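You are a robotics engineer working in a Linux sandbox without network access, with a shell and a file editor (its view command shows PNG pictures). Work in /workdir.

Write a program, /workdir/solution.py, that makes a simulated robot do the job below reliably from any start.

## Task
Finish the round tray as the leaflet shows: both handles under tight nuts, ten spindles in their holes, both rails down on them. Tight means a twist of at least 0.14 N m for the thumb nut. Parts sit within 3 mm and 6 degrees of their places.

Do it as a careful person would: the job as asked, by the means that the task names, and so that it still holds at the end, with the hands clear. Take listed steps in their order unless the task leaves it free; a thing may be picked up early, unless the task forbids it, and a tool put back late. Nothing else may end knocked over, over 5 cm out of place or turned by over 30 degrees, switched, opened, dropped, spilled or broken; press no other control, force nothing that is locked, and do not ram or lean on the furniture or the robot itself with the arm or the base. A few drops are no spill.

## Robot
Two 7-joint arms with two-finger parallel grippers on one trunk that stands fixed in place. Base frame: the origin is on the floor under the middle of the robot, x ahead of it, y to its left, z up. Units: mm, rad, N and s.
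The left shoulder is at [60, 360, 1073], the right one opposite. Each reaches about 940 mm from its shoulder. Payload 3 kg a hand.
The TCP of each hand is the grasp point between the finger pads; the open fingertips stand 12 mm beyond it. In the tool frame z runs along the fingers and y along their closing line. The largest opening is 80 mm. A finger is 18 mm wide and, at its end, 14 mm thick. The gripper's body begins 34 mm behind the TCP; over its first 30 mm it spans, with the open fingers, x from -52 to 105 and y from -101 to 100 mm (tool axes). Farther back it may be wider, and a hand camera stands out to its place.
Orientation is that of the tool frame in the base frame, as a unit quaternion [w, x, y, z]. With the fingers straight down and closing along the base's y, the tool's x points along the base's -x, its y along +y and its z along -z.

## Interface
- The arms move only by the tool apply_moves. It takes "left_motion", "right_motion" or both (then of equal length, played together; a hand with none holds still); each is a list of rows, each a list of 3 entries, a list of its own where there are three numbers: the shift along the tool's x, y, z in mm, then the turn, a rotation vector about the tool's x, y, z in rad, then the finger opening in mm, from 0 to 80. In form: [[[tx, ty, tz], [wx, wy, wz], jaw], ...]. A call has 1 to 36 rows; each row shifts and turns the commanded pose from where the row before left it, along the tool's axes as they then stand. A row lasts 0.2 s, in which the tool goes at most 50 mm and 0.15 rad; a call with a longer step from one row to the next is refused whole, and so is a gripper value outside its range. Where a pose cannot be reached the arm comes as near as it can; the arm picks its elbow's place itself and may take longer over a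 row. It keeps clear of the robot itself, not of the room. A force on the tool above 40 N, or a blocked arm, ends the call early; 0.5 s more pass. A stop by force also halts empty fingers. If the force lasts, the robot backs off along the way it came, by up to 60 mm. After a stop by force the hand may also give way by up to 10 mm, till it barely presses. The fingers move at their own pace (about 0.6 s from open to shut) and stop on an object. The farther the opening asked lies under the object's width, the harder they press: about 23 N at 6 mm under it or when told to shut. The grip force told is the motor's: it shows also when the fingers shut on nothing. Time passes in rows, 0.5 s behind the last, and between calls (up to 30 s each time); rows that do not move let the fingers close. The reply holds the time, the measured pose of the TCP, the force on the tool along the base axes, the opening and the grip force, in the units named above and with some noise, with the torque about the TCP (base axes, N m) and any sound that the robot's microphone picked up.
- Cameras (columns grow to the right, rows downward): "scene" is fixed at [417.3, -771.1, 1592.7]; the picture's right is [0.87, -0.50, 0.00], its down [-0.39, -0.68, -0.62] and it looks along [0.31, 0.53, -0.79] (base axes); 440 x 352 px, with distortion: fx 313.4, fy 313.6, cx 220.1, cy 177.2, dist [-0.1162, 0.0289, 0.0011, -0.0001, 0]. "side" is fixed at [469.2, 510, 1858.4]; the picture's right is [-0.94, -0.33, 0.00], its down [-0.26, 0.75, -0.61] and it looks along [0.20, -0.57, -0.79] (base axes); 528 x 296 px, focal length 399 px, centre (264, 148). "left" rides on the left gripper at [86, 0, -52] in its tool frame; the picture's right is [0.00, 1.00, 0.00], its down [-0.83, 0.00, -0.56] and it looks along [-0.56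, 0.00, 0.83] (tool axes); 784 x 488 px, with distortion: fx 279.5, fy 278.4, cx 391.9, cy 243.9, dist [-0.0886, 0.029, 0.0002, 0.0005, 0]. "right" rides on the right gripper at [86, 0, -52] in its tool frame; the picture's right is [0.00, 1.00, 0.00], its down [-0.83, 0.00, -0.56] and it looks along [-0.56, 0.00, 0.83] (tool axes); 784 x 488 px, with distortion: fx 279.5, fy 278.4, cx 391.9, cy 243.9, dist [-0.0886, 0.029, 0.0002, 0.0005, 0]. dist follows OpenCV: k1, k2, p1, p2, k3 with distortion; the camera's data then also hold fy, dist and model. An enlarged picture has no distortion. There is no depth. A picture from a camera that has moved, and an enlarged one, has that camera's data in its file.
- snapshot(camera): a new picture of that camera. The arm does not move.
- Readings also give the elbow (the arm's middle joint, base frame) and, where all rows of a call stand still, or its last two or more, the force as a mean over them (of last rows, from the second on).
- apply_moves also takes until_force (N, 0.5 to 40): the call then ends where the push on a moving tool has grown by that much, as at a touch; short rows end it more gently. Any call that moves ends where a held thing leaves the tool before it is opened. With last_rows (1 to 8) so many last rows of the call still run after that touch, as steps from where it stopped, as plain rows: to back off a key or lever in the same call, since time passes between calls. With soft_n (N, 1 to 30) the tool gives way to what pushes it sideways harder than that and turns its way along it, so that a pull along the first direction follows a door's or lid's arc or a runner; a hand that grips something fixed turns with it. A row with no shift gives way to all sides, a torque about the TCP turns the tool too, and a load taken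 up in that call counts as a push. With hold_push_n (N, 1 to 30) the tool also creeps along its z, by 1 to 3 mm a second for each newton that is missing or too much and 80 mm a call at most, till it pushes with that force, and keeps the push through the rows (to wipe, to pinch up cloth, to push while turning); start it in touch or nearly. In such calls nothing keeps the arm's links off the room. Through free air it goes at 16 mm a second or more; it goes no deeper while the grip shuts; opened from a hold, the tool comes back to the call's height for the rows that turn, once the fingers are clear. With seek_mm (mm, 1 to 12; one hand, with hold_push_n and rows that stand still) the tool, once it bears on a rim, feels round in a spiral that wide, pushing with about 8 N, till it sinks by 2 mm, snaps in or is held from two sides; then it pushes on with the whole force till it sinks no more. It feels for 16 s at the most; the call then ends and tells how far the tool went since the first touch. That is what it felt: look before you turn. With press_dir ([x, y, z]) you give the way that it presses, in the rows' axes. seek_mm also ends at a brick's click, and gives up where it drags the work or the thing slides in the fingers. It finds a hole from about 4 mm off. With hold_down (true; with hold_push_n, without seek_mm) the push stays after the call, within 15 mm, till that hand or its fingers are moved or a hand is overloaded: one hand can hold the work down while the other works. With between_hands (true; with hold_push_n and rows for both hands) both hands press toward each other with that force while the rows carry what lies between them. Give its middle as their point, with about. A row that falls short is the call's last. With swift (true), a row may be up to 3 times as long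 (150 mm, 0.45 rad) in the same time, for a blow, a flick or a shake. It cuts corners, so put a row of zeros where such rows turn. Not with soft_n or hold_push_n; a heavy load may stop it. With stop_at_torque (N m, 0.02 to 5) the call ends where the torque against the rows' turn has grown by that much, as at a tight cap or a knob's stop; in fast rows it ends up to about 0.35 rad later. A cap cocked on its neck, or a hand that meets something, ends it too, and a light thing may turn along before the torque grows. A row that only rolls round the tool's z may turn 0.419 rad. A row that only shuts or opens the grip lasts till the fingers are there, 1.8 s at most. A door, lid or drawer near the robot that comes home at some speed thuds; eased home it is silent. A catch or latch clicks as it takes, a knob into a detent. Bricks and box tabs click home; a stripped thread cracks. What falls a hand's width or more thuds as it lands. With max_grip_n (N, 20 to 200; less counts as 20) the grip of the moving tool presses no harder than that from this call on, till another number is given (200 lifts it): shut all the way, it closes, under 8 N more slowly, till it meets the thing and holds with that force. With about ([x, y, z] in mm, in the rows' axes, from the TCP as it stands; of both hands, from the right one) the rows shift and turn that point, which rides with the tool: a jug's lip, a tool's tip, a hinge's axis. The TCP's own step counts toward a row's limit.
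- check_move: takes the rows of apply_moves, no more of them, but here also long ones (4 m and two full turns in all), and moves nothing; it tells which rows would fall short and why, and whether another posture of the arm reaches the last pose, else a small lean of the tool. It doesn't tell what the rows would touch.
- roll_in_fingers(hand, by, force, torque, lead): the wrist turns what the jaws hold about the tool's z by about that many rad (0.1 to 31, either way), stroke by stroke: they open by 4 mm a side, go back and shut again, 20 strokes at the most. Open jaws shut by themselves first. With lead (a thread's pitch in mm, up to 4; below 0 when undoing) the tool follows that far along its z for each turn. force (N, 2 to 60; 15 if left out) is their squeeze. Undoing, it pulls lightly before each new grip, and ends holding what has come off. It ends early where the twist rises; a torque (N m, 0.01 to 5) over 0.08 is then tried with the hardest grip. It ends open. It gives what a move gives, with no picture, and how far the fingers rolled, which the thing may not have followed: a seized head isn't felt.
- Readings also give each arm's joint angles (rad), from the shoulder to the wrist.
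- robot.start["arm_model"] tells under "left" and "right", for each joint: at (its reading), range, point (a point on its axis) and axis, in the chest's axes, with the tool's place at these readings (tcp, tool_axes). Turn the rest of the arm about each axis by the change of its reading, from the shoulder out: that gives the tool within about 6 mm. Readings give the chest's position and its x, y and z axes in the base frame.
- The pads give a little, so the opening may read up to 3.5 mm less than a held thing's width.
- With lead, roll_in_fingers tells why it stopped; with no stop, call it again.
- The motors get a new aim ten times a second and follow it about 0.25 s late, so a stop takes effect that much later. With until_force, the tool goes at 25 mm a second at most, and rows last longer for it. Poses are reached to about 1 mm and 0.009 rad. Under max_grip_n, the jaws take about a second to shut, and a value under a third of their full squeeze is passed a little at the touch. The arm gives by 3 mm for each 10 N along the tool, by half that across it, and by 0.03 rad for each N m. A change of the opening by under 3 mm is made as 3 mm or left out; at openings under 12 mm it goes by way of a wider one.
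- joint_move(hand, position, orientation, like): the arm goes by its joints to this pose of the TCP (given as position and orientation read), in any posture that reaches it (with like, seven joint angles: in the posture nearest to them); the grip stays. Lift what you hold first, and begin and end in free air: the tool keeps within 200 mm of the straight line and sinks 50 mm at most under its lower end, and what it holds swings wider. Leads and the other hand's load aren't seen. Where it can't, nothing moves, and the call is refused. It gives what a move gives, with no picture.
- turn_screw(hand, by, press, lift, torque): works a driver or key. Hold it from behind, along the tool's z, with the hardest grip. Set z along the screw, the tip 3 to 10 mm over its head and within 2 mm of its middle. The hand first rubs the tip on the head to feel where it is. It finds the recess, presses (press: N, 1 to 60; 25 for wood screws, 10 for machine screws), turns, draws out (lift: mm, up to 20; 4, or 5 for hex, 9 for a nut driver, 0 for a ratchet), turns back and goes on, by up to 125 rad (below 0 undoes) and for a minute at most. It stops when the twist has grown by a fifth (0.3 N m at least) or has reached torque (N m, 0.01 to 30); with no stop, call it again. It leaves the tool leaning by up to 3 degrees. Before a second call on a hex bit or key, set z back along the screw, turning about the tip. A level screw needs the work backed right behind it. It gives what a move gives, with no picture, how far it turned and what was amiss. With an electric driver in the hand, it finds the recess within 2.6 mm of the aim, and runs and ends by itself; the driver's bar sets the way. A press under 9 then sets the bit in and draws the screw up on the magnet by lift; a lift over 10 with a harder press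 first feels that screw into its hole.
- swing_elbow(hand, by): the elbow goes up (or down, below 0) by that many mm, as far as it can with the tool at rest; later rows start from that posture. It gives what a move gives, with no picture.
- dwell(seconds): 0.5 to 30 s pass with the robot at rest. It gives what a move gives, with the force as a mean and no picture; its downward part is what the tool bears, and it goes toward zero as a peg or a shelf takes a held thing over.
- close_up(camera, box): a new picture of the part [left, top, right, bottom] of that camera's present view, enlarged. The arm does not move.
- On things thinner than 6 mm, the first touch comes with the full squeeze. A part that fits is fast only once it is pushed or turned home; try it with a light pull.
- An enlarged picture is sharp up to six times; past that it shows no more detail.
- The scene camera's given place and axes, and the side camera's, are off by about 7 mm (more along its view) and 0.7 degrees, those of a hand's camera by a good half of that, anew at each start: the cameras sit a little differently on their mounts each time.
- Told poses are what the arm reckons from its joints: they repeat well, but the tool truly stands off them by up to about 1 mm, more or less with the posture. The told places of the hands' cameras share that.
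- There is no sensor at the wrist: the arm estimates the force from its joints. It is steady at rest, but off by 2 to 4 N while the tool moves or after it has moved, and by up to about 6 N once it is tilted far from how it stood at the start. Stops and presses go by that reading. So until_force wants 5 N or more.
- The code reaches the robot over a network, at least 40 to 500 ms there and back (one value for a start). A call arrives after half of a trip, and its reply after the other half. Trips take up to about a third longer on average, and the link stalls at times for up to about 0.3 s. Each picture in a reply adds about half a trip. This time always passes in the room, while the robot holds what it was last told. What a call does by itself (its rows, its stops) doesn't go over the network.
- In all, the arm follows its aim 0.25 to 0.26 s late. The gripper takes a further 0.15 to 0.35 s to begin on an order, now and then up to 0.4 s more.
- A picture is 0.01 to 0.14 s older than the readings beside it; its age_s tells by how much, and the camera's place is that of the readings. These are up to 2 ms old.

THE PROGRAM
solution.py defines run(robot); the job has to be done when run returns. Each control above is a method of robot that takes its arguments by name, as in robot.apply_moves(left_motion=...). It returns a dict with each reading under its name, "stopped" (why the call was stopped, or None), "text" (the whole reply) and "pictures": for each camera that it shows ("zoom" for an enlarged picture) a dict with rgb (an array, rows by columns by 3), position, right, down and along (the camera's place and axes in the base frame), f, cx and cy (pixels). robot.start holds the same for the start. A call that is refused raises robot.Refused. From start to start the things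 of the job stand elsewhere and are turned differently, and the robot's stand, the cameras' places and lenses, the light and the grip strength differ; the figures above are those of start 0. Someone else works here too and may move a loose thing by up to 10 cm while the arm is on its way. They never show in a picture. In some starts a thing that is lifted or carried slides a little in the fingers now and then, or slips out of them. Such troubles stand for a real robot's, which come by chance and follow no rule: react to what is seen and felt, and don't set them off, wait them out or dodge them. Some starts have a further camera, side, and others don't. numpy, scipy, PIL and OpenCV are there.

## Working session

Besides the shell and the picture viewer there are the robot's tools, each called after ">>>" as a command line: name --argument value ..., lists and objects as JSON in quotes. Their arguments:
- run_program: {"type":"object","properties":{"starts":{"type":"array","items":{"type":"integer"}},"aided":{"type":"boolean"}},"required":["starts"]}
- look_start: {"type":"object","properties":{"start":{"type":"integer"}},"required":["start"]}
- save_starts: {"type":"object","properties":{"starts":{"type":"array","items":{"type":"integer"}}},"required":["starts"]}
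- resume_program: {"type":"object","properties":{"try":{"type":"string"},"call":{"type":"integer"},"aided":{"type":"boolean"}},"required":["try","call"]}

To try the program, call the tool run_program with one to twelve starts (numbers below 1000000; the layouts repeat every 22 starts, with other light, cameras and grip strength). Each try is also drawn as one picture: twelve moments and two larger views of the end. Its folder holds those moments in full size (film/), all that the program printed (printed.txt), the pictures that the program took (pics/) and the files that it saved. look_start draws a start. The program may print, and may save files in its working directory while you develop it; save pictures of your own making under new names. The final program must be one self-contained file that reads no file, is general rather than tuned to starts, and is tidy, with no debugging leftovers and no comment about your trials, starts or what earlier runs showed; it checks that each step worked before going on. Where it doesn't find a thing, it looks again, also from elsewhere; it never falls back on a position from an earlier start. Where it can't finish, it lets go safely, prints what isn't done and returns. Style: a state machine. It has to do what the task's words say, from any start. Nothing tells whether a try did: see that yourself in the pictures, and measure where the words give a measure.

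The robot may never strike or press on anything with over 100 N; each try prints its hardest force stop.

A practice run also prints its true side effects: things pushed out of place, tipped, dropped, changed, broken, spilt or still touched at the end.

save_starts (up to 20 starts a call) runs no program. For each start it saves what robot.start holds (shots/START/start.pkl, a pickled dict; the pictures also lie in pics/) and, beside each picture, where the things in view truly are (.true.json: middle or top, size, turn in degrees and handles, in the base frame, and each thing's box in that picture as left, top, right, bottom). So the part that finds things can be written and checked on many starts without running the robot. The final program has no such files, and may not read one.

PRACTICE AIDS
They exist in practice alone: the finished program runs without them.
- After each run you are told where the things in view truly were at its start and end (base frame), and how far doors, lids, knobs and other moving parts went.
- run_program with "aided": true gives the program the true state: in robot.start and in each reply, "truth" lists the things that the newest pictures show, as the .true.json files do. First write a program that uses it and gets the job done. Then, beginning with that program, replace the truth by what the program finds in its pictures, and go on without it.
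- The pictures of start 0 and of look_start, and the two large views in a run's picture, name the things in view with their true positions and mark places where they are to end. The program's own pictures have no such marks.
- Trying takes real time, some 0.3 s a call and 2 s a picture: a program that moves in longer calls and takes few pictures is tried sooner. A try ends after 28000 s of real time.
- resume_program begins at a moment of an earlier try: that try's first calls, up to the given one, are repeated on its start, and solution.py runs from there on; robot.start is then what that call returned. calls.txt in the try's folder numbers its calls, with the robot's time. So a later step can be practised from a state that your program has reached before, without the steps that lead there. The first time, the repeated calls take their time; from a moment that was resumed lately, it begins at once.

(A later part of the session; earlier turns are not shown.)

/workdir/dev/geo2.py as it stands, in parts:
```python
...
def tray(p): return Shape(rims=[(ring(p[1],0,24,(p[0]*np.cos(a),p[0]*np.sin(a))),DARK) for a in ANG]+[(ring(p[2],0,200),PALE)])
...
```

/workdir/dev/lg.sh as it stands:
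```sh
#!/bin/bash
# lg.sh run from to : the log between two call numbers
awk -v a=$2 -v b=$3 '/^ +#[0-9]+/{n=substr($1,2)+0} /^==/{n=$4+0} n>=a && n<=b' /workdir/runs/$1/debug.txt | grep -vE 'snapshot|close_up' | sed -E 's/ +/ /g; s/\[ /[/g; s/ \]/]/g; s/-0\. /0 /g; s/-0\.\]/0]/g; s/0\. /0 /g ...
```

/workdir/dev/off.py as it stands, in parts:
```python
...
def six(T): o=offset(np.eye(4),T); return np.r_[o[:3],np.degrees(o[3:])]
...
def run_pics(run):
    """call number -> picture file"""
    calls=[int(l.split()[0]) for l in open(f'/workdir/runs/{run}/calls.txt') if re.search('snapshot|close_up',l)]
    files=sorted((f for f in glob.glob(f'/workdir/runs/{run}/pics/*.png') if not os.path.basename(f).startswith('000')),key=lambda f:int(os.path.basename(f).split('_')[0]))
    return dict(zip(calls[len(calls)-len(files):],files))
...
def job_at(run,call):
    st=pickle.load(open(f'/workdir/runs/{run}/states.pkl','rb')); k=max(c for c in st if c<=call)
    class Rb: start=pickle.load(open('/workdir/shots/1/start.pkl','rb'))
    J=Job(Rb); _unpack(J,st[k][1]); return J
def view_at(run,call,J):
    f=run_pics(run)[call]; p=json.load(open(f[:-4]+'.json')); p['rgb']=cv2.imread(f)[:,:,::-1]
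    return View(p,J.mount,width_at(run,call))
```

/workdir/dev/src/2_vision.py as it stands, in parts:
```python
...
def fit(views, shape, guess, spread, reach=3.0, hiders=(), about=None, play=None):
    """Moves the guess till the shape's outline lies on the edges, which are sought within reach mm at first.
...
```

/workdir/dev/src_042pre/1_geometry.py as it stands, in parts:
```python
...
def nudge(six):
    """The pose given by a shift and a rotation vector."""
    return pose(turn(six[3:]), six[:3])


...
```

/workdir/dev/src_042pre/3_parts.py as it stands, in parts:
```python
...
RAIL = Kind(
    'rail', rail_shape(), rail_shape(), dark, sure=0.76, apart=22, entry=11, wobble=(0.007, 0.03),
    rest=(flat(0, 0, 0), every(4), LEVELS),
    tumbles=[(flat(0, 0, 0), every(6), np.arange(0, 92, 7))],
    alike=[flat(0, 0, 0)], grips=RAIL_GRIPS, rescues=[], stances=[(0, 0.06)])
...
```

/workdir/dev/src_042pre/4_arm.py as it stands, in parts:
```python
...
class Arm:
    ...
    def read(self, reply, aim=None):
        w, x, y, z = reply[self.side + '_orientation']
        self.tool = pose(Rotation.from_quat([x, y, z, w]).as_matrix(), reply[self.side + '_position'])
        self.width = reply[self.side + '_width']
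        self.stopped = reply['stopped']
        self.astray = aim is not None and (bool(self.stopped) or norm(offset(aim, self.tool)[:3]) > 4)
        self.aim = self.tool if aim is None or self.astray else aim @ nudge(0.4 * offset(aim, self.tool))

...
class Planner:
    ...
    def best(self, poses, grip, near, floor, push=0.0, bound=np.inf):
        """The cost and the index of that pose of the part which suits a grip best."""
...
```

View /tmp/a.png

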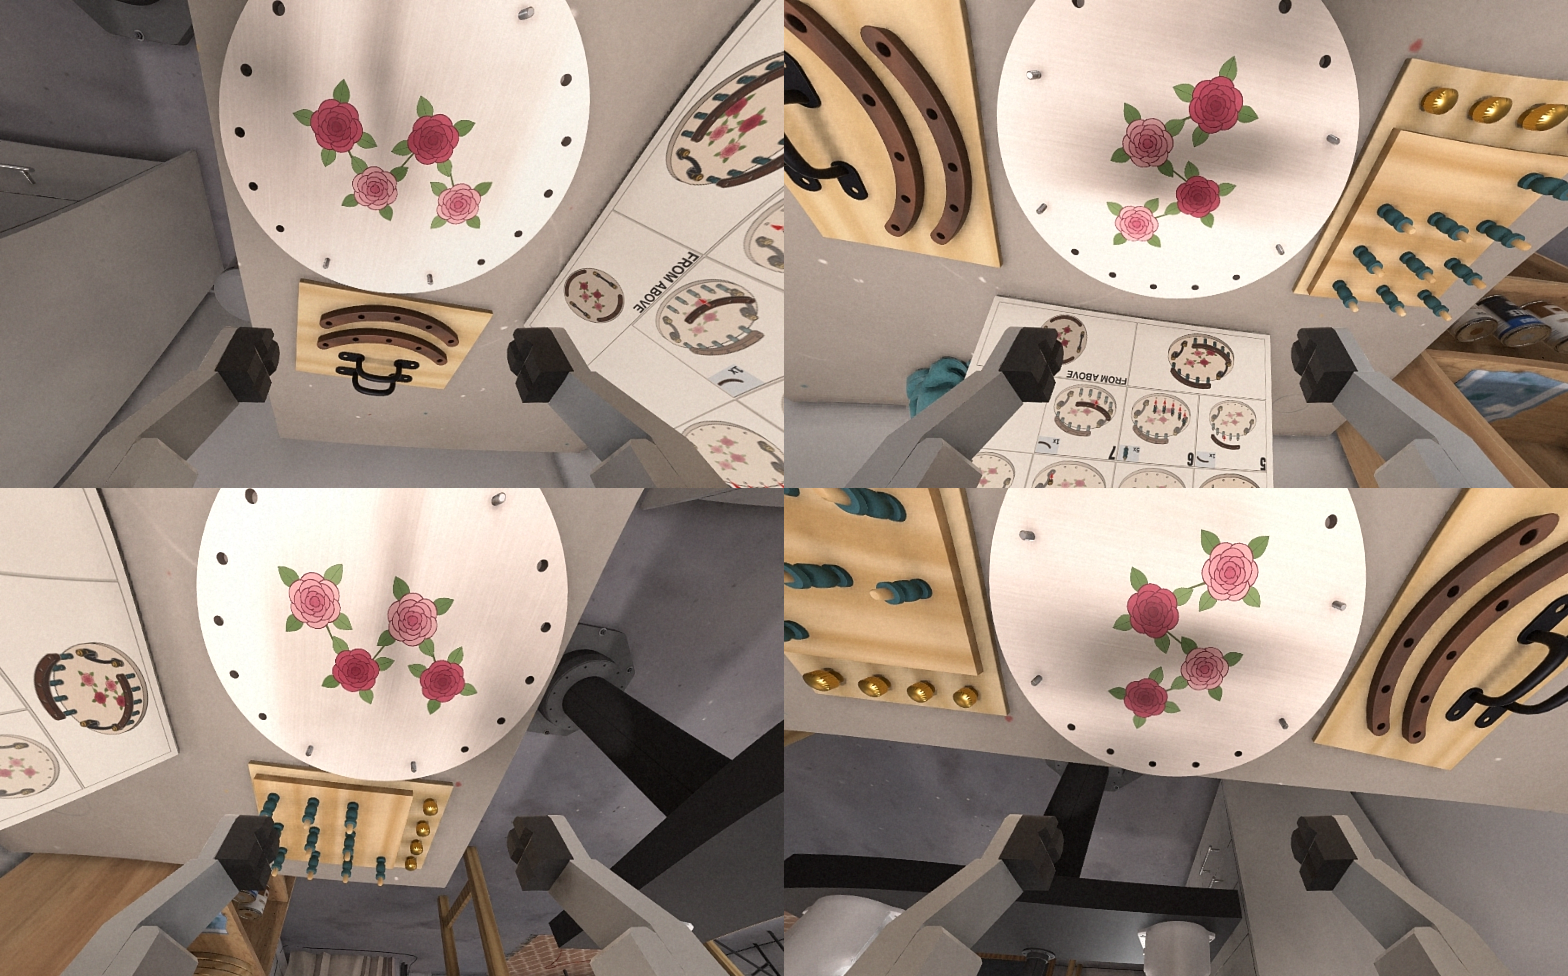

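```bash
cd /workdir; dev/lg.sh 042_start45 526 590 165 | cut -c1-165 | head -130
```

```text
 fit nut v2 r4.0 0.92 [747.2 -382.2 763.4] d [-0.2 0.1 -0.4 0 0 0]
== CHOOSE call 526 t1248 cpu31 far right nut try2
 plan spindle cost 1.4 w15 [761. 35. 770] y3.66 [0.1 0.06] -> far spindle 1 [797. -350 789.] y1.62 [0.01 -0.12]
== PICK call 526 t1248 cpu31 far spindle 1 try1
 #527 t1250 n3 [748.2 -381.8 867.2] y0.77 [0 0] f [2.2 1.7 -1.2] w 30.8 
 #528 t1256 n27 [760.9 34.4 868.1] y3.66 [0.1 0.06] f [2. -1. -0.7] w 27.7 
 fit spindle v1 r4.0 0.94 [760.9 35. 758.3] d [0.1 0.2 0 0 0 0]
 #530 t1260 n16 [761.6 35. 800.3] y3.67 [0.1 0.06] f [2.4 0.6 -0.6] w 27.7 
 fit spindle v1 r4.0 1.00 [760.7 34.9 758.2] d [-0.3 -0.1 -0.2 0 0 0]
 #532 t1262 n3 [761.5 34.7 790] y3.67 [0.1 0.06] f [1.2 1.7 -1.4] w 27.7 
 #533 t1264 n7 [760.8 34.4 770.5] y3.66 [0.11 0.06] f [1.3 1. 0.6] w 27.7 
 #534 t1266 n2 [760.8 34.5 770.5] y3.66 [0.11 0.06] f [1.3 0.6 0.4] w 15.1 g27 
== SLIDE_HOLDER call 534 t1266 cpu32 far spindle 1 try1
 #535 t1274 n36 [654.2 34.4 771.4] y3.66 [0.11 0.06] f [5.6 2.1 1.] w 15.1 g27 
 #536 t1275 n4 [647.7 34.5 771.4] y3.66 [0.11 0.06] f [5. 0.1 1.4] w 15.1 g26 
 #537 t1276 n2 [649.1 35.2 771.] y3.66 [0.1 0.06] f [-1.1 -0.1 3.3] w 15.1 g27 
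== LIFT call 537 t1276 cpu32 far spindle 1 try1
 #538 t1278 n5 [650.7 34.6 785.1] y3.66 [0.11 0.06] f [-0.4 1.5 -1.1] w 15.1 g27 
== PLACE call 538 t1278 cpu32 far spindle 1 try1
 #539 t1279 n4 [650.5 34.9 856.3] y3.66 [0.11 0.06] f [0.5 0.6 -1.2] w 15.1 g27 
 #540 t1284 n21 [797.9 -349. 857.2] y1.62 [0.01 -0.12] f [2. -0.9 -0.6] w 15.1 g27 
 fit spindle-held v2 r2.5 1.00 [797.9 -349.2 844.7] d [-0.1 -0.7 0.2 -5.2 -0.3 0]
 fit tray v1 r4.0 1.00 [683.6 -262.9 759.2] d [-0.3 0.1 -0.4 0 0 0.1]
 marks 1.00
 #543 t1288 n13 [797.3 -349.8 811.2] y1.62 [0.01 -0.04] f [1.2 2.3 0.9] w 15.1 g27 
 fit spindle-held v2 r2.5 1.00 [797.7 -348.9 799.2] d [0 0.3 0.1 -0.2 -0.1 0]
 fit tray v1 r2.0 1.00 [683.7 -263.1 759.4] d [0.1 -0.2 -0.2 0 0 0]
 marks 1.00
 fit tray v1 r2.0 1.00 [797.4 -349.7 759.4] d [-0.1 0 0 0 0 0]
 #546 t1290 n5 [797.8 -350.2 802.1] y1.62 [0 -0.03] f [-0.5 0.9 0.1] w 15.1 g27 
 #547 t1293 n10 [797.6 -350.2 798.8] y1.62 [0 -0.03] f [0.5 1.3 -0.2] w 15.1 g27 STOP row 8 : the force on the tool changed by as much as was asked; the commanded po
 fit spindle-held v2 r2.5 1.00 [797.4 -349.5 786.6] d [-0.1 -0.1 0 0.1 0.1 0]
 #550 t1294 n2 [797.7 -350 802.4] y1.62 [0 -0.03] f [0.4 1.2 -0.1] w 15.1 g27 
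 #551 t1296 n5 [798.4 -350.7 810.8] y1.61 [0 -0.03] f [2.2 1.2 -0.8] w 15.1 g27 
 fit spindle-held v2 r2.5 1.00 [798.3 -349.7 798.6] d [0 0 0 0 0.1 0]
 fit tray v1 r2.0 0.99 [683.7 -262.9 759.3] d [0.1 0.2 -0.3 0 0 0]
 marks 1.00
 fit tray v1 r2.0 1.00 [797.4 -349.5 759.3] d [-0.1 0 0 0 0 0]
 #554 t1298 n5 [797.6 -349.9 802.2] y1.61 [0 -0.03] f [1.9 1.1 -1.3] w 15.1 g28 
 #555 t1300 n10 [797.8 -349.9 798.8] y1.62 [0 -0.03] f [1.4 -0.1 -0.7] w 15.1 g27 STOP row 7 : the force on the tool changed by as much as was asked; the commanded p
 fit spindle-held v2 r2.5 1.00 [798. -349.3 786.8] d [0 0 0 0.1 0 0]
 #558 t1302 n2 [797.7 -350 802.4] y1.62 [0 -0.03] f [0.8 0.7 -0.7] w 15.1 g27 
 #559 t1304 n5 [797.5 -349.8 810.6] y1.62 [0 -0.03] f [1.7 0.1 -1.1] w 15.1 g27 
 fit spindle-held v2 r2.5 1.00 [797.5 -349.1 799.1] d [0 0 0 -0.1 0 0]
 fit tray v1 r2.0 1.00 [683.5 -263. 759.7] d [-0.1 -0.1 0.1 0 0 0]
 marks 1.00
 fit tray v1 r2.0 1.00 [797.2 -349.6 759.7] d [-0.1 0 0 0 0 0]
 #562 t1306 n5 [796.9 -349.1 802.7] y1.62 [0 -0.03] f [2.4 1. 0.4] w 15.1 g27 
 #563 t1308 n11 [797.4 -349.9 799.] y1.62 [0.01 -0.03] f [0.9 0.5 0.8] w 15.1 g27 STOP row 8 : the force on the tool changed by as much as was asked; the commanded p
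 fit spindle-held v2 r2.5 1.00 [797.6 -349. 786.9] d [0 0 0.1 -0.2 0 0]
 #566 t1310 n2 [797.1 -348.7 801.6] y1.62 [0.01 -0.03] f [0.6 0.8 -0.3] w 15.1 g27 
 #567 t1311 n5 [797.8 -349.8 811.1] y1.62 [0.01 -0.03] f [-0.6 1.9 -0.7] w 15.1 g27 
 fit spindle-held v2 r2.5 1.00 [798.2 -349.1 799.1] d [0 -0.1 0 0 0 0]
 fit tray v1 r2.0 1.00 [683.7 -263.2 759.4] d [0.3 -0.1 -0.1 0 0 0]
 marks 1.00
 fit tray v1 r2.0 1.00 [797.4 -349.8 759.4] d [-0.1 0 0 0 0 0]
 #570 t1314 n5 [797.8 -350.7 802.5] y1.62 [0.01 -0.03] f [2.1 2.1 0.8] w 15.1 g27 
 #571 t1316 n11 [797.4 -350.9 798.6] y1.62 [0.01 -0.03] f [2.1 1.9 1.5] w 15.1 g27 STOP row 8 : the force on the tool changed by as much as was asked; the commanded 
 fit spindle-held v2 r2.5 1.00 [797.5 -350.1 786.6] d [0 0.1 0.1 0 0 0]
 #574 t1318 n2 [797.4 -351. 802.1] y1.62 [0.01 -0.03] f [0.9 2.1 0.2] w 15.1 g28 
 #575 t1319 n5 [797.7 -350.2 811.] y1.62 [0 -0.02] f [2. 0.3 0.3] w 15.1 g26 
 fit spindle-held v2 r2.5 1.00 [797.9 -349.5 799.1] d [0 -0.1 0 0 0 0]
 fit tray v1 r2.0 1.00 [683.6 -263. 759.2] d [0 0.2 -0.4 0 0 0]
 marks 1.00
 fit tray v1 r2.0 1.00 [797.3 -349.6 759.2] d [-0.1 0 0 0 0 0]
 #578 t1322 n5 [797.2 -350.2 802.1] y1.62 [0.01 -0.03] f [2.1 0.1 0.3] w 15.1 g27 
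 #579 t1324 n10 [797.1 -350 790.3] y1.62 [0.01 -0.03] f [0.5 1.3 0.7] w 15.1 g27 
 #580 t1328 n18 [797.2 -350.4 789.1] y1.62 [0.01 -0.03] f [0.6 0.8 0.5] w 15.1 g27 STOP row 12 : the force on the tool changed by as much as was asked; the commanded
 fit spindle-held v2 r2.5 1.00 [797.3 -349.6 777.3] d [0 0 0 0.1 0 0]
 #583 t1329 n2 [797.3 -350.3 789.1] y1.62 [0.01 -0.03] f [0.6 0.9 0.5] w 15.1 g27 
 #584 t1330 n2 [796.8 -350.3 789.] y1.62 [0.01 -0.03] f [0.8 0.8 0.8] w 28.1 
== CHECK call 584 t1330 cpu33 far spindle 1 try1
 #585 t1332 n4 [796.6 -350.2 808.9] y1.62 [0.01 -0.03] f [1.1 0.3 0.1] w 28.1 
 #586 t1334 n5 [797.2 -350.2 833.5] y1.62 [0.01 -0.03] f [2. -0.3 0.1] w 28.1 
 fit tray v1 r3.0 0.97 [683.5 -263.2 759.5] d [0 -0.2 -0.1 0 0 -0.1]
 marks 0.95
 fit spindle v1 r4.0 1.00 [797. -349.5 776.8] d [-0.2 0.4 0.3 0.1 -0.2 0]
== CHOOSE call 587 t1334 cpu33 far spindle 1 try0
== SEARCH call 587 t1334 cpu33 far spindle 2 try0
 #588 t1335 n2 [796.8 -350.3 866.6] y1.62 [0.01 -0.03] f [1.4 1.1 -0.5] w 28.1 
 #589 t1340 n20 [694.7 42.2 950.1] y3.70 [-0.01 0] f [0.3 0.2 -0.3] w 79.9 
```

```bash
cd /workdir; dev/lg.sh 042_start45 690 756 150 | grep -v marks | tail -95
```

```text
 fit rail-held v1 r2.5 0.42 [828.2 -255.1 800.7] d [0.7 -0.3 0 0 0 -0.2]
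 fit rail-held v1 r2.5 0.45 [825.1 -261.8 782.1] d [-0.2 -0.2 0.1 0.3 -0.1 0.2]
 fit rail-held v1 r2.5 0.36 [828. -254.5 806.5] d [0.2 -0.4 -0.8 -0.8 0.2 0.2]
 fit rail-held v1 r3.5 0.49 [827.2 -256. 797.4] d [0.2 0.3 3.3 0.8 -0.5 0.3]
 fit rail-held v1 r3.5 0.52 [827.3 -257.3 792.4] d [0.3 -1. 1.3 -2. 0.6 -0.2]
 fit rail-held v1 r3.5 0.42 [827.8 -257.1 787.5] d [0.8 -0.8 -0.6 -1.8 0.6 -0.7]
 fit rail-held v1 r3.5 0.39 [827.7 -255.3 783.9] d [0.7 1. -0.2 -0.1 0 0.1]
 fit rail-held v1 r3.5 0.33 [827.8 -255.6 782.1] d [0.8 0.7 1.9 1.5 -0.4 -0.5]
 fit rail-held v1 r3.5 0.33 [827.5 -254.3 780.9] d [0.5 2. 4.8 4.7 -1.4 0.1]
 #735 t1573 n2 [819.1 -306.2 836.9] y1.26 [0 0] f [1.2 1.3 -0.7] w 20.2 g27 
 #736 t1574 n4 [820 -306.8 836.7] y1.27 [0 0] f [0.5 1.7 -0.1] w 20.2 g27 
 fit rail-held v1 r2.5 0.41 [827.5 -256.9 821.4] d [0.4 0.2 0.2 0.2 -0.1 0.1]
 fit rail-held v1 r2.5 0.40 [826.4 -259.4 815.3] d [0.1 0 0.4 0.5 -0.1 0.2]
 fit rail-held v1 r2.5 0.43 [828.3 -255.7 827.8] d [0.8 -0.2 0.1 0.1 -0.1 -0.2]
 fit rail-held v1 r2.5 0.37 [825. -263.6 807.8] d [-0.4 -1.2 -1.2 -1.5 0.4 0]
 fit rail-held v1 r2.5 0.36 [828. -255.1 834.] d [0.2 -0.3 -0.4 -0.4 0 0.3]
 fit rail-held v1 r3.5 0.48 [826.9 -257.7 824.6] d [-0.2 -0.7 3.4 0.9 -0.4 0.2]
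 fit rail-held v1 r3.5 0.39 [826.4 -259.8 819.8] d [-0.7 -2.7 1.6 -0.2 0.2 -0.2]
 fit rail-held v1 r3.5 0.38 [826.8 -258.5 814.3] d [-0.3 -1.5 -0.8 -1.7 0.7 0]
 fit rail-held v1 r3.5 0.28 [827.9 -255.6 810.6] d [0.8 1.5 -0.5 0.7 -0.2 -0.2]
 fit rail-held v1 r3.5 0.26 [828.5 -256.2 808.2] d [1.4 0.8 1.1 1.1 -0.4 -1.]
 fit rail-held v1 r3.5 0.28 [827.4 -256.2 803.6] d [0.3 0.9 0.4 1.8 -0.5 -0.2]
 fit tray v1 r4.0 0.92 [683.7 -263.3 759.4] d [-0.2 -0.6 -0.2 0 0 0.3]
 #738 t1577 n5 [819.3 -305.8 832.2] y1.27 [0 0] f [2.1 1.7 -0.9] w 20.2 g27 
 fit rail-held v1 r2.5 0.41 [826.8 -256. 817.1] d [0.4 0.1 0.4 0.4 -0.1 0]
 fit rail-held v1 r2.5 0.39 [826.1 -257.9 811.6] d [0.5 0.6 1.1 1.2 -0.4 0.1]
 fit rail-held v1 r2.5 0.47 [827.6 -254.9 823.1] d [0.8 -0.2 -0.2 -0.3 0 -0.2]
 fit rail-held v1 r2.5 0.35 [824.5 -262. 804.3] d [-0.2 -0.5 -0.3 -0.4 0.1 0.1]
 fit rail-held v1 r2.5 0.35 [827.3 -254.4 829.2] d [0.2 -0.5 -0.8 -0.8 0.2 0.2]
 fit rail-held v1 r3.5 0.49 [826.3 -255.5 819.6] d [-0.1 0.7 2.8 0.6 -0.4 0.6]
 fit rail-held v1 r3.5 0.39 [826.6 -258.7 812.9] d [0.3 -2.5 -0.9 -1. 0.4 -0.8]
 fit rail-held v1 r3.5 0.41 [827.1 -257.1 811.6] d [0.7 -1. 0.9 -0.3 0.4 -0.6]
 fit rail-held v1 r3.5 0.37 [827.5 -255.4 807.1] d [1.1 0.8 0.3 -1. 0.3 -0.2]
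 fit rail-held v1 r3.5 0.32 [827.4 -255.4 805.2] d [1. 0.8 2.5 1.7 -0.6 -0.2]
 fit rail-held v1 r3.5 0.27 [826.3 -255.5 799.9] d [-0.1 0.7 1.1 0.5 -0.1 0]
 #740 t1578 n1 [819.5 -306.4 837.2] y1.27 [0 0] f [1. 1. -1.2] w 20.2 g27 
 #741 t1580 n4 [819.4 -306.4 837.] y1.27 [0 0] f [1.1 0.9 -1.2] w 20.2 g28 
 fit rail-held v1 r2.5 0.46 [827. -256.8 820.5] d [0.5 -0.5 -0.9 -1. 0.3 -0.1]
 fit rail-held v1 r2.5 0.40 [826.3 -258.1 816.1] d [0.4 0.6 0.9 1. -0.3 0.1]
 fit rail-held v1 r2.5 0.46 [827.9 -254.9 828.] d [0.8 -0.1 0 0 0 -0.1]
 fit rail-held v1 r2.5 0.36 [825.1 -261.7 809.3] d [0.2 0 0 0 0 -0.1]
 fit rail-held v1 r2.5 0.38 [827.5 -254.7 833.8] d [0.2 -0.6 -0.9 -0.9 0.2 0.2]
 fit rail-held v1 r3.5 0.45 [826.9 -257.2 824.] d [0.3 -0.9 2.6 0.4 -0.3 -0.2]
 fit rail-held v1 r3.5 0.43 [826.9 -258.2 820.9] d [0.4 -1.9 2.4 1. -0.1 -0.7]
 fit rail-held v1 r3.5 0.35 [826.3 -259.1 816.2] d [-0.3 -2.7 0.7 -1.8 0.7 -0.4]
 fit rail-held v1 r3.5 0.29 [827.9 -255.7 810.7] d [1.3 0.6 -0.8 -1.2 0.5 -0.4]
 fit rail-held v1 r3.5 0.31 [828.3 -256. 806.4] d [1.7 0.4 -1.1 -1. 0.2 -0.6]
 fit rail-held v1 r3.5 0.27 [826.4 -256.8 803.5] d [-0.2 -0.5 0 1.9 -0.4 -0.5]
 fit tray v1 r4.0 0.93 [683.6 -263.1 759.5] d [-0.1 0.2 -0.1 0 0 0]
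 #743 t1582 n5 [820.1 -305.7 831.8] y1.27 [0 0] f [1.4 1.7 -0.1] w 20.2 g27 
 fit rail-held v1 r2.5 0.43 [827.7 -256.2 815.8] d [0.5 -0.3 -0.5 -0.6 0.2 -0.1]
 fit rail-held v1 r2.5 0.45 [826.6 -258.1 810.5] d [0.1 0.1 0.4 0.5 -0.1 0.2]
 fit rail-held v1 r2.5 0.48 [828.4 -254.9 822.1] d [0.7 -0.5 -0.7 -0.8 0.2 -0.2]
 fit rail-held v1 r2.5 0.39 [825.2 -261.9 804.4] d [-0.3 -0.7 0.2 0.4 -0.1 0.1]
 fit rail-held v1 r2.5 0.33 [828.1 -253.9 829.3] d [0.2 -0.2 -0.2 -0.2 0 0.4]
 fit rail-held v1 r3.5 0.50 [827.6 -256.6 820.9] d [0.3 -0.8 4.6 1.6 -0.9 -0.2]
 fit rail-held v1 r3.5 0.50 [827. -256.7 814.6] d [-0.3 -0.8 1.3 -2.2 0.7 0.2]
 fit rail-held v1 r3.5 0.35 [827.5 -256.6 809.6] d [0.3 -0.8 -0.7 -0.9 0.4 -0.2]
 fit rail-held v1 r3.5 0.28 [827.7 -255.5 806.3] d [0.4 0.4 -0.1 -1.6 0.5 -0.2]
 fit rail-held v1 r3.5 0.31 [829. -255.9 803.7] d [1.8 -0.1 1.4 0.4 -0.3 -0.9]
 fit rail-held v1 r3.5 0.34 [827.7 -255.1 799.2] d [0.4 0.8 0.8 1.8 -0.5 -0.5]
 #745 t1584 n1 [819.8 -305.8 836.7] y1.27 [0 0] f [0.9 1.8 -1.1] w 20.2 g27 
 #746 t1585 n4 [819.3 -306.4 837.9] y1.26 [0 0.01] f [1.3 1.3 -0.5] w 20.2 g27 
 fit rail-held v1 r2.5 0.36 [826.4 -256.8 822.2] d [0.3 -0.3 -0.3 -0.4 0.1 0]
 fit rail-held v1 r2.5 0.41 [825.8 -258.3 817.] d [0.4 0.5 0.7 0.8 -0.3 0.1]
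 fit rail-held v1 r2.5 0.43 [827. -255.1 829.] d [0.5 -0.1 -0.1 -0.1 0 0.1]
 fit rail-held v1 r2.5 0.37 [824.4 -262.3 810] d [0 -0.4 -0.4 -0.5 0.2 0]
 fit rail-held v1 r2.5 0.33 [826.8 -254.8 835.1] d [0.1 -0.4 -0.6 -0.6 0.1 0.3]
 fit rail-held v1 r3.5 0.49 [825.8 -256.5 825.6] d [-0.2 0 3.1 0.6 -0.4 0.5]
 fit rail-held v1 r3.5 0.44 [825.2 -259.1 821.3] d [-0.9 -2.6 1.8 -1.9 0.8 0]
 fit rail-held v1 r3.5 0.35 [826.7 -257.7 816.2] d [0.6 -1.2 -0.3 -1. 0.5 -0.5]
 fit rail-held v1 r3.5 0.39 [828. -255. 814.5] d [1.9 1.5 2. 0.5 0 -0.6]
 fit rail-held v1 r3.5 0.28 [827.6 -255.5 810.4] d [1.5 1. 1.9 0.2 -0.2 -0.4]
 fit rail-held v1 r3.5 0.24 [826.9 -255.3 807.] d [0.8 1.2 2.5 3.7 -1.1 -0.6]
 fit tray v1 r4.0 0.90 [683.3 -263.3 759.4] d [-0.3 -0.2 -0.2 0 0 0]
 #748 t1588 n5 [819.3 -306.7 832.] y1.26 [0 0] f [0.3 -0.7 -0.6] w 20.2 g27 
 fit rail-held v1 r2.5 0.45 [826.8 -256.7 816.5] d [0.4 0.1 0.1 0.1 -0.1 0.1]
 fit rail-held v1 r2.5 0.40 [825.8 -259.2 810.5] d [0.1 -0.1 0.3 0.4 -0.1 0.1]
 fit rail-held v1 r2.5 0.38 [827.4 -255.5 822.6] d [0.5 -0.2 -0.3 -0.4 0.1 0]
 fit rail-held v1 r2.5 0.34 [824.7 -262.3 804.5] d [-0.1 -0.1 0.2 0.3 -0.1 0.1]
 fit rail-held v1 r2.5 0.39 [827.4 -254.7 829.2] d [0.2 -0.1 -0.4 -0.4 0 0.4]
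 fit rail-held v1 r3.5 0.45 [826.4 -257.8 819.3] d [0 -1. 2.9 0.5 -0.3 0]
 fit rail-held v1 r3.5 0.41 [826.4 -257.8 816.9] d [0 -0.9 3.5 2.1 -0.5 -0.1]
 fit rail-held v1 r3.5 0.34 [826.9 -258.2 809.6] d [0.4 -1.4 -0.8 -1.3 0.6 -0.5]
 fit rail-held v1 r3.5 0.33 [827.4 -256.9 806.1] d [1. -0.1 -0.3 0 -0.1 -0.3]
 fit rail-held v1 r3.5 0.26 [827.4 -256.4 804.] d [1. 0.4 1.6 1.3 -0.4 -0.3]
 fit rail-held v1 r3.5 0.27 [826.2 -256.2 798.3] d [-0.2 0.7 -0.1 2.2 -0.6 0]
== LEAVE call 749 t1588 cpu43 far rail try1
 #750 t1589 n1 [819.3 -306.7 837.2] y1.26 [0 0] f [1.9 1.1 -0.5] w 20.2 g27 
 #751 t1593 n16 [768.7 -486.7 837.] y2.92 [0 0] f [2.1 -0.1 0] w 20.2 g28 
 #752 t1600 n31 [768.5 -486.8 743.7] y2.93 [0 0] f [1.5 1. 0.9] w 20.2 g27 
 #753 t1601 n2 [768.4 -487. 743.9] y2.93 [0 0] f [1.4 1. 0.9] w 20.2 g27 
 #754 t1603 n2 [768.5 -487. 743.9] y2.93 [0 0] f [1.5 1. 1.4] w 32.1 
 #755 t1605 n7 [768.9 -486.6 867.2] y2.93 [0 0] f [2.1 1.6 0.1] w 32.1 
 #756 t1611 n26 [499.9 -360.6 1022.5] y0.01 [0 -0.01] f [2.5 0.3 0.8] w 32.1 
```

```bash
cd /workdir; dev/lg.sh 042_start45 713 733 150 | grep -v marks | awk '/rail-held/{n++; if(n>2 && $5<0.53) next} {print}' | head -50; cat > /tmp/v.py <<'EOF'
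import sys
exec(open('/workdir/dev/off.py').read())
run=sys.argv[1]; calls=list(map(int,sys.argv[2:])); P=run_pics(run)
ims=[cv2.imread(P[c]) for c in calls]; ims=[cv2.resize(i,(784,488)) for i in ims]
if len(ims)%2: ims.append(0*ims[0])
cv2.imwrite('/tmp/a.png',np.vstack([np.hstack(ims[i:i+2]) for i in range(0,len(ims),2)]))
EOF
python3 /tmp/v.py 042_start45 718 720 728 730 2>&1 | tail -1; grep -E "#7(1[6-9]|2[0-9]|3[0-4]) (snap|close)" runs/042_start45/debug.txt
```

```text
 #713 t1537 n2 [789.1 -166. 789.5] y1.88 [0 -0.01] f [0.2 0.8 0.5] w 28.1 
== CHECK call 713 t1537 cpu39 far spindle 5 try1
 #714 t1539 n4 [789.2 -166.6 808.9] y1.88 [0 -0.01] f [1.4 1.3 0.2] w 28.1 
 #715 t1540 n5 [789.7 -166.1 834.6] y1.88 [0 -0.01] f [2.9 0.8 -1.5] w 28.1 
 fit tray v1 r3.0 0.91 [684.2 -263.1 759.7] d [0.3 0.1 0.1 0 0 -0.1]
 fit spindle v1 r4.0 0.97 [789.3 -165.9 776.8] d [0 0.3 0.1 0.1 -0.2 0]
== CHOOSE call 716 t1540 cpu39 far spindle 5 try0
 plan rail cost 2.8 w20 [768. -487. 744.] y2.92 [0 0] -> far rail [821. -306. 809.] y1.27 [0 0]
== PICK call 716 t1540 cpu39 far rail try1
 #717 t1542 n2 [789.6 -166.1 865.8] y1.88 [0 -0.01] f [1.8 1.2 -0.2] w 28.1 
 #718 t1545 n14 [766. -486.7 865.9] y2.92 [0 0.01] f [2.2 1.1 -0.4] w 32.1 
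 fit rail v1 r4.0 0.90 [717.8 -484.1 729.] d [-0.3 0.2 0.2 0 0 0]
 #720 t1551 n21 [766.3 -486.3 774.] y2.92 [0 0.01] f [1.8 0.3 -0.3] w 32.1 
 fit rail v1 r4.0 0.80 [717.7 -484.2 729.] d [-0.1 -0.1 0.1 0 0 0.1]
 fit rail v1 r2.0 0.80 [717.7 -484.2 729.] d [-0.1 -0.1 0.1 0 0 0.1]
 fit rail v1 r7.0 0.80 [717.7 -484.2 729.] d [-0.1 -0.1 0.1 0 0 0.1]
 #722 t1552 n2 [766.7 -485.8 763.8] y2.93 [-0.01 0] f [0.2 1.4 0.2] w 32.1 
 #723 t1554 n7 [767.5 -486.4 744.3] y2.93 [0 0] f [1. 1.6 0] w 32.1 
 #724 t1556 n2 [767.5 -486.4 744.4] y2.93 [0 0] f [1.1 1.7 0.2] w 20.1 g27 
== LIFT call 724 t1556 cpu39 far rail try1
 #725 t1557 n5 [766.5 -486.5 759.4] y2.93 [0 0] f [2.5 2. -1.9] w 20.1 g26 
== PLACE call 725 t1557 cpu39 far rail try1
 #726 t1559 n5 [766.7 -486.3 836.9] y2.93 [0 0] f [3.7 0.6 -1.7] w 20.1 g27 
 #727 t1563 n16 [821.3 -306. 837.9] y1.26 [0 0] f [0.6 0.4 -0.1] w 20.1 g27 
 fit rail-held v1 r2.5 0.95 [828.1 -256.3 822.6] d [0.2 0 0 0.1 0 0]
 fit tray v1 r4.0 0.85 [683.6 -263. 759.3] d [-0.5 0.2 -0.3 0 0 -0.2]
 #729 t1565 n5 [820.1 -306.4 831.6] y1.26 [0 0] f [-0.2 0.2 0.5] w 20.1 g27 
 fit rail-held v1 r2.5 0.96 [827.4 -256.6 816.] d [0 0.1 -0.1 0 0 0]
 fit tray v1 r2.0 0.86 [683.9 -262.7 759.2] d [0.3 0.3 -0.3 0 0 -0.1]
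 #731 t1567 n5 [820.2 -306.6 823.2] y1.26 [0 0] f [1.8 0.4 -0.2] w 20.1 g27 
 #732 t1570 n11 [819.9 -306.3 811.2] y1.25 [0 0] f [1. 1.3 1.3] w 20.1 g27 
 #733 t1571 n4 [819.4 -306.1 809.6] y1.26 [0 0] f [0.9 0.6 0] w 20.2 g27 
KeyError: 718
  #716 snapshot
  #719 snapshot
  #721 snapshot
  #728 snapshot
  #730 snapshot
  #734 snapshot
```

```bash
cd /workdir; python3 /tmp/v.py 042_start45 728 730 734 737; dev/lg.sh 042_start45 733 735 150 | head -16
```

```text
 #733 t1571 n4 [819.4 -306.1 809.6] y1.26 [0 0] f [0.9 0.6 0] w 20.2 g27 
 fit rail-held v1 r2.5 0.46 [827.5 -256.4 793.8] d [0.5 -0.1 -0.3 -0.5 0.1 -0.1]
 fit rail-held v1 r2.5 0.49 [826.5 -258.3 788.8] d [0.2 0.4 0.9 1.1 -0.3 0.2]
 fit rail-held v1 r2.5 0.42 [828.2 -255.1 800.7] d [0.7 -0.3 0 0 0 -0.2]
 fit rail-held v1 r2.5 0.45 [825.1 -261.8 782.1] d [-0.2 -0.2 0.1 0.3 -0.1 0.2]
 fit rail-held v1 r2.5 0.36 [828. -254.5 806.5] d [0.2 -0.4 -0.8 -0.8 0.2 0.2]
 fit rail-held v1 r3.5 0.49 [827.2 -256. 797.4] d [0.2 0.3 3.3 0.8 -0.5 0.3]
 fit rail-held v1 r3.5 0.52 [827.3 -257.3 792.4] d [0.3 -1. 1.3 -2. 0.6 -0.2]
 fit rail-held v1 r3.5 0.42 [827.8 -257.1 787.5] d [0.8 -0.8 -0.6 -1.8 0.6 -0.7]
 fit rail-held v1 r3.5 0.39 [827.7 -255.3 783.9] d [0.7 1. -0.2 -0.1 0 0.1]
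 fit rail-held v1 r3.5 0.33 [827.8 -255.6 782.1] d [0.8 0.7 1.9 1.5 -0.4 -0.5]
 fit rail-held v1 r3.5 0.33 [827.5 -254.3 780.9] d [0.5 2. 4.8 4.7 -1.4 0.1]
 #735 t1573 n2 [819.1 -306.2 836.9] y1.26 [0 0] f [1.2 1.3 -0.7] w 20.2 g27 
```

View /tmp/a.png

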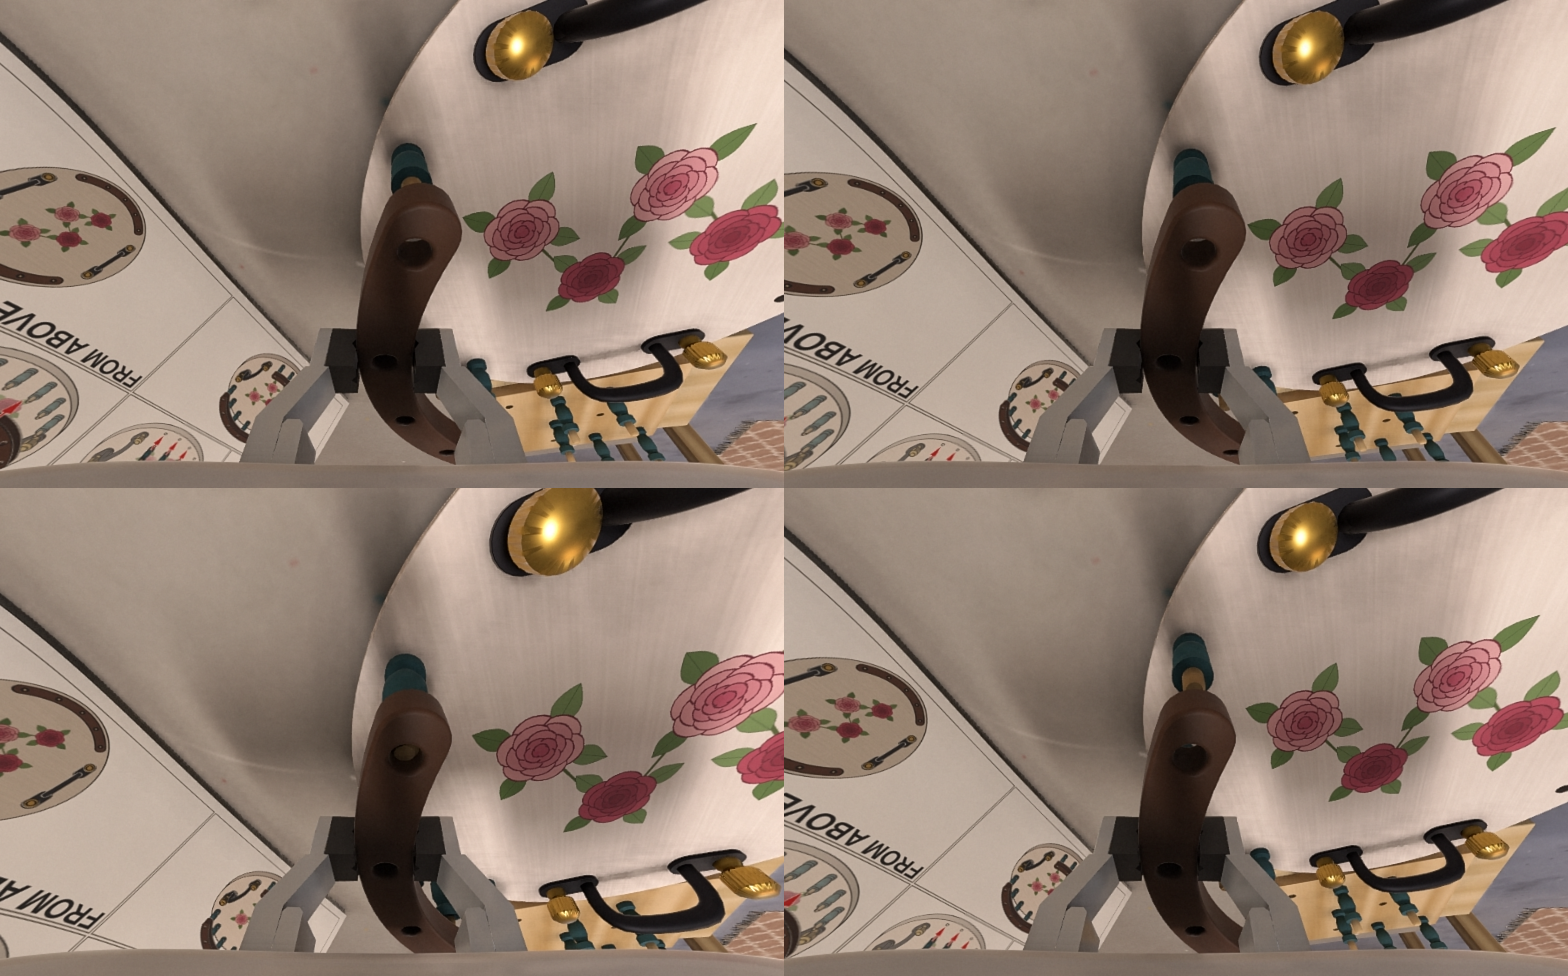

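```bash
cd /workdir; cat > /tmp/t1.py <<'EOF'
exec(open('/workdir/dev/off.py').read())
run='042_start45'; J=job_at(run,725)
for c in (728,730,734,737,739,747):
    v=view_at(run,c,J); best=[]
    for dx,dz,yaw,pit in product((-12,-6,0,6),(-6,0,6),(-.06,0,.06),(-.1,0,.1)):
        g=v.tool@nudge([dx,0,dz,0,pit,yaw])@J.hold
        T,s=fit([v],RAIL.held,g,(4,2,4,.03,.08,.05),4.0,(),v.tool); best.append((s,T))
    s,T=max(best,key=lambda r:r[0])
    print(c,'%.2f'%s,'in tool',six(inv(v.tool)@T@inv(J.hold)),'vs seat',six(inv(J.tray@J.seat.place)@T))
EOF
python3 /tmp/t1.py; grep -E "^ *73[1-5] " runs/042_start45/calls.txt | cut -c1-300
```

```text
728 0.94 in tool [-0.31 -0.36  0.16 -0.35 -0.02 -0.07] vs seat [ 1.13  0.39 28.83 -0.08  0.11 -0.17]
730 0.93 in tool [-0.15 -0.33  0.15 -0.19 -0.06 -0.01] vs seat [ 0.38 -0.16 22.32 -0.1  -0.03 -0.26]
734 0.89 in tool [-4.37 -0.   -5.29  0.75 -3.64 -2.83] vs seat [-0.71  5.36  8.8   3.04 -2.08  2.19]
737 0.90 in tool [-4.7  -0.05 -5.22  0.67 -3.54 -2.82] vs seat [-0.58  4.9  35.72  2.96 -1.97  2.68]
739 0.89 in tool [-4.53  0.02 -5.3   0.88 -3.56 -2.84] vs seat [-1.33  5.69 31.37  2.91 -2.16  2.69]
747 0.90 in tool [-4.78 -0.06 -5.09  0.71 -3.66 -2.83] vs seat [-1.47  5.52 37.07  3.44 -1.77  2.69]
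731 1567.0 s apply_moves
732 1569.8 s apply_moves
733 1571.3 s apply_moves
734 1571.5 s snapshot
735 1573.0 s apply_moves
```

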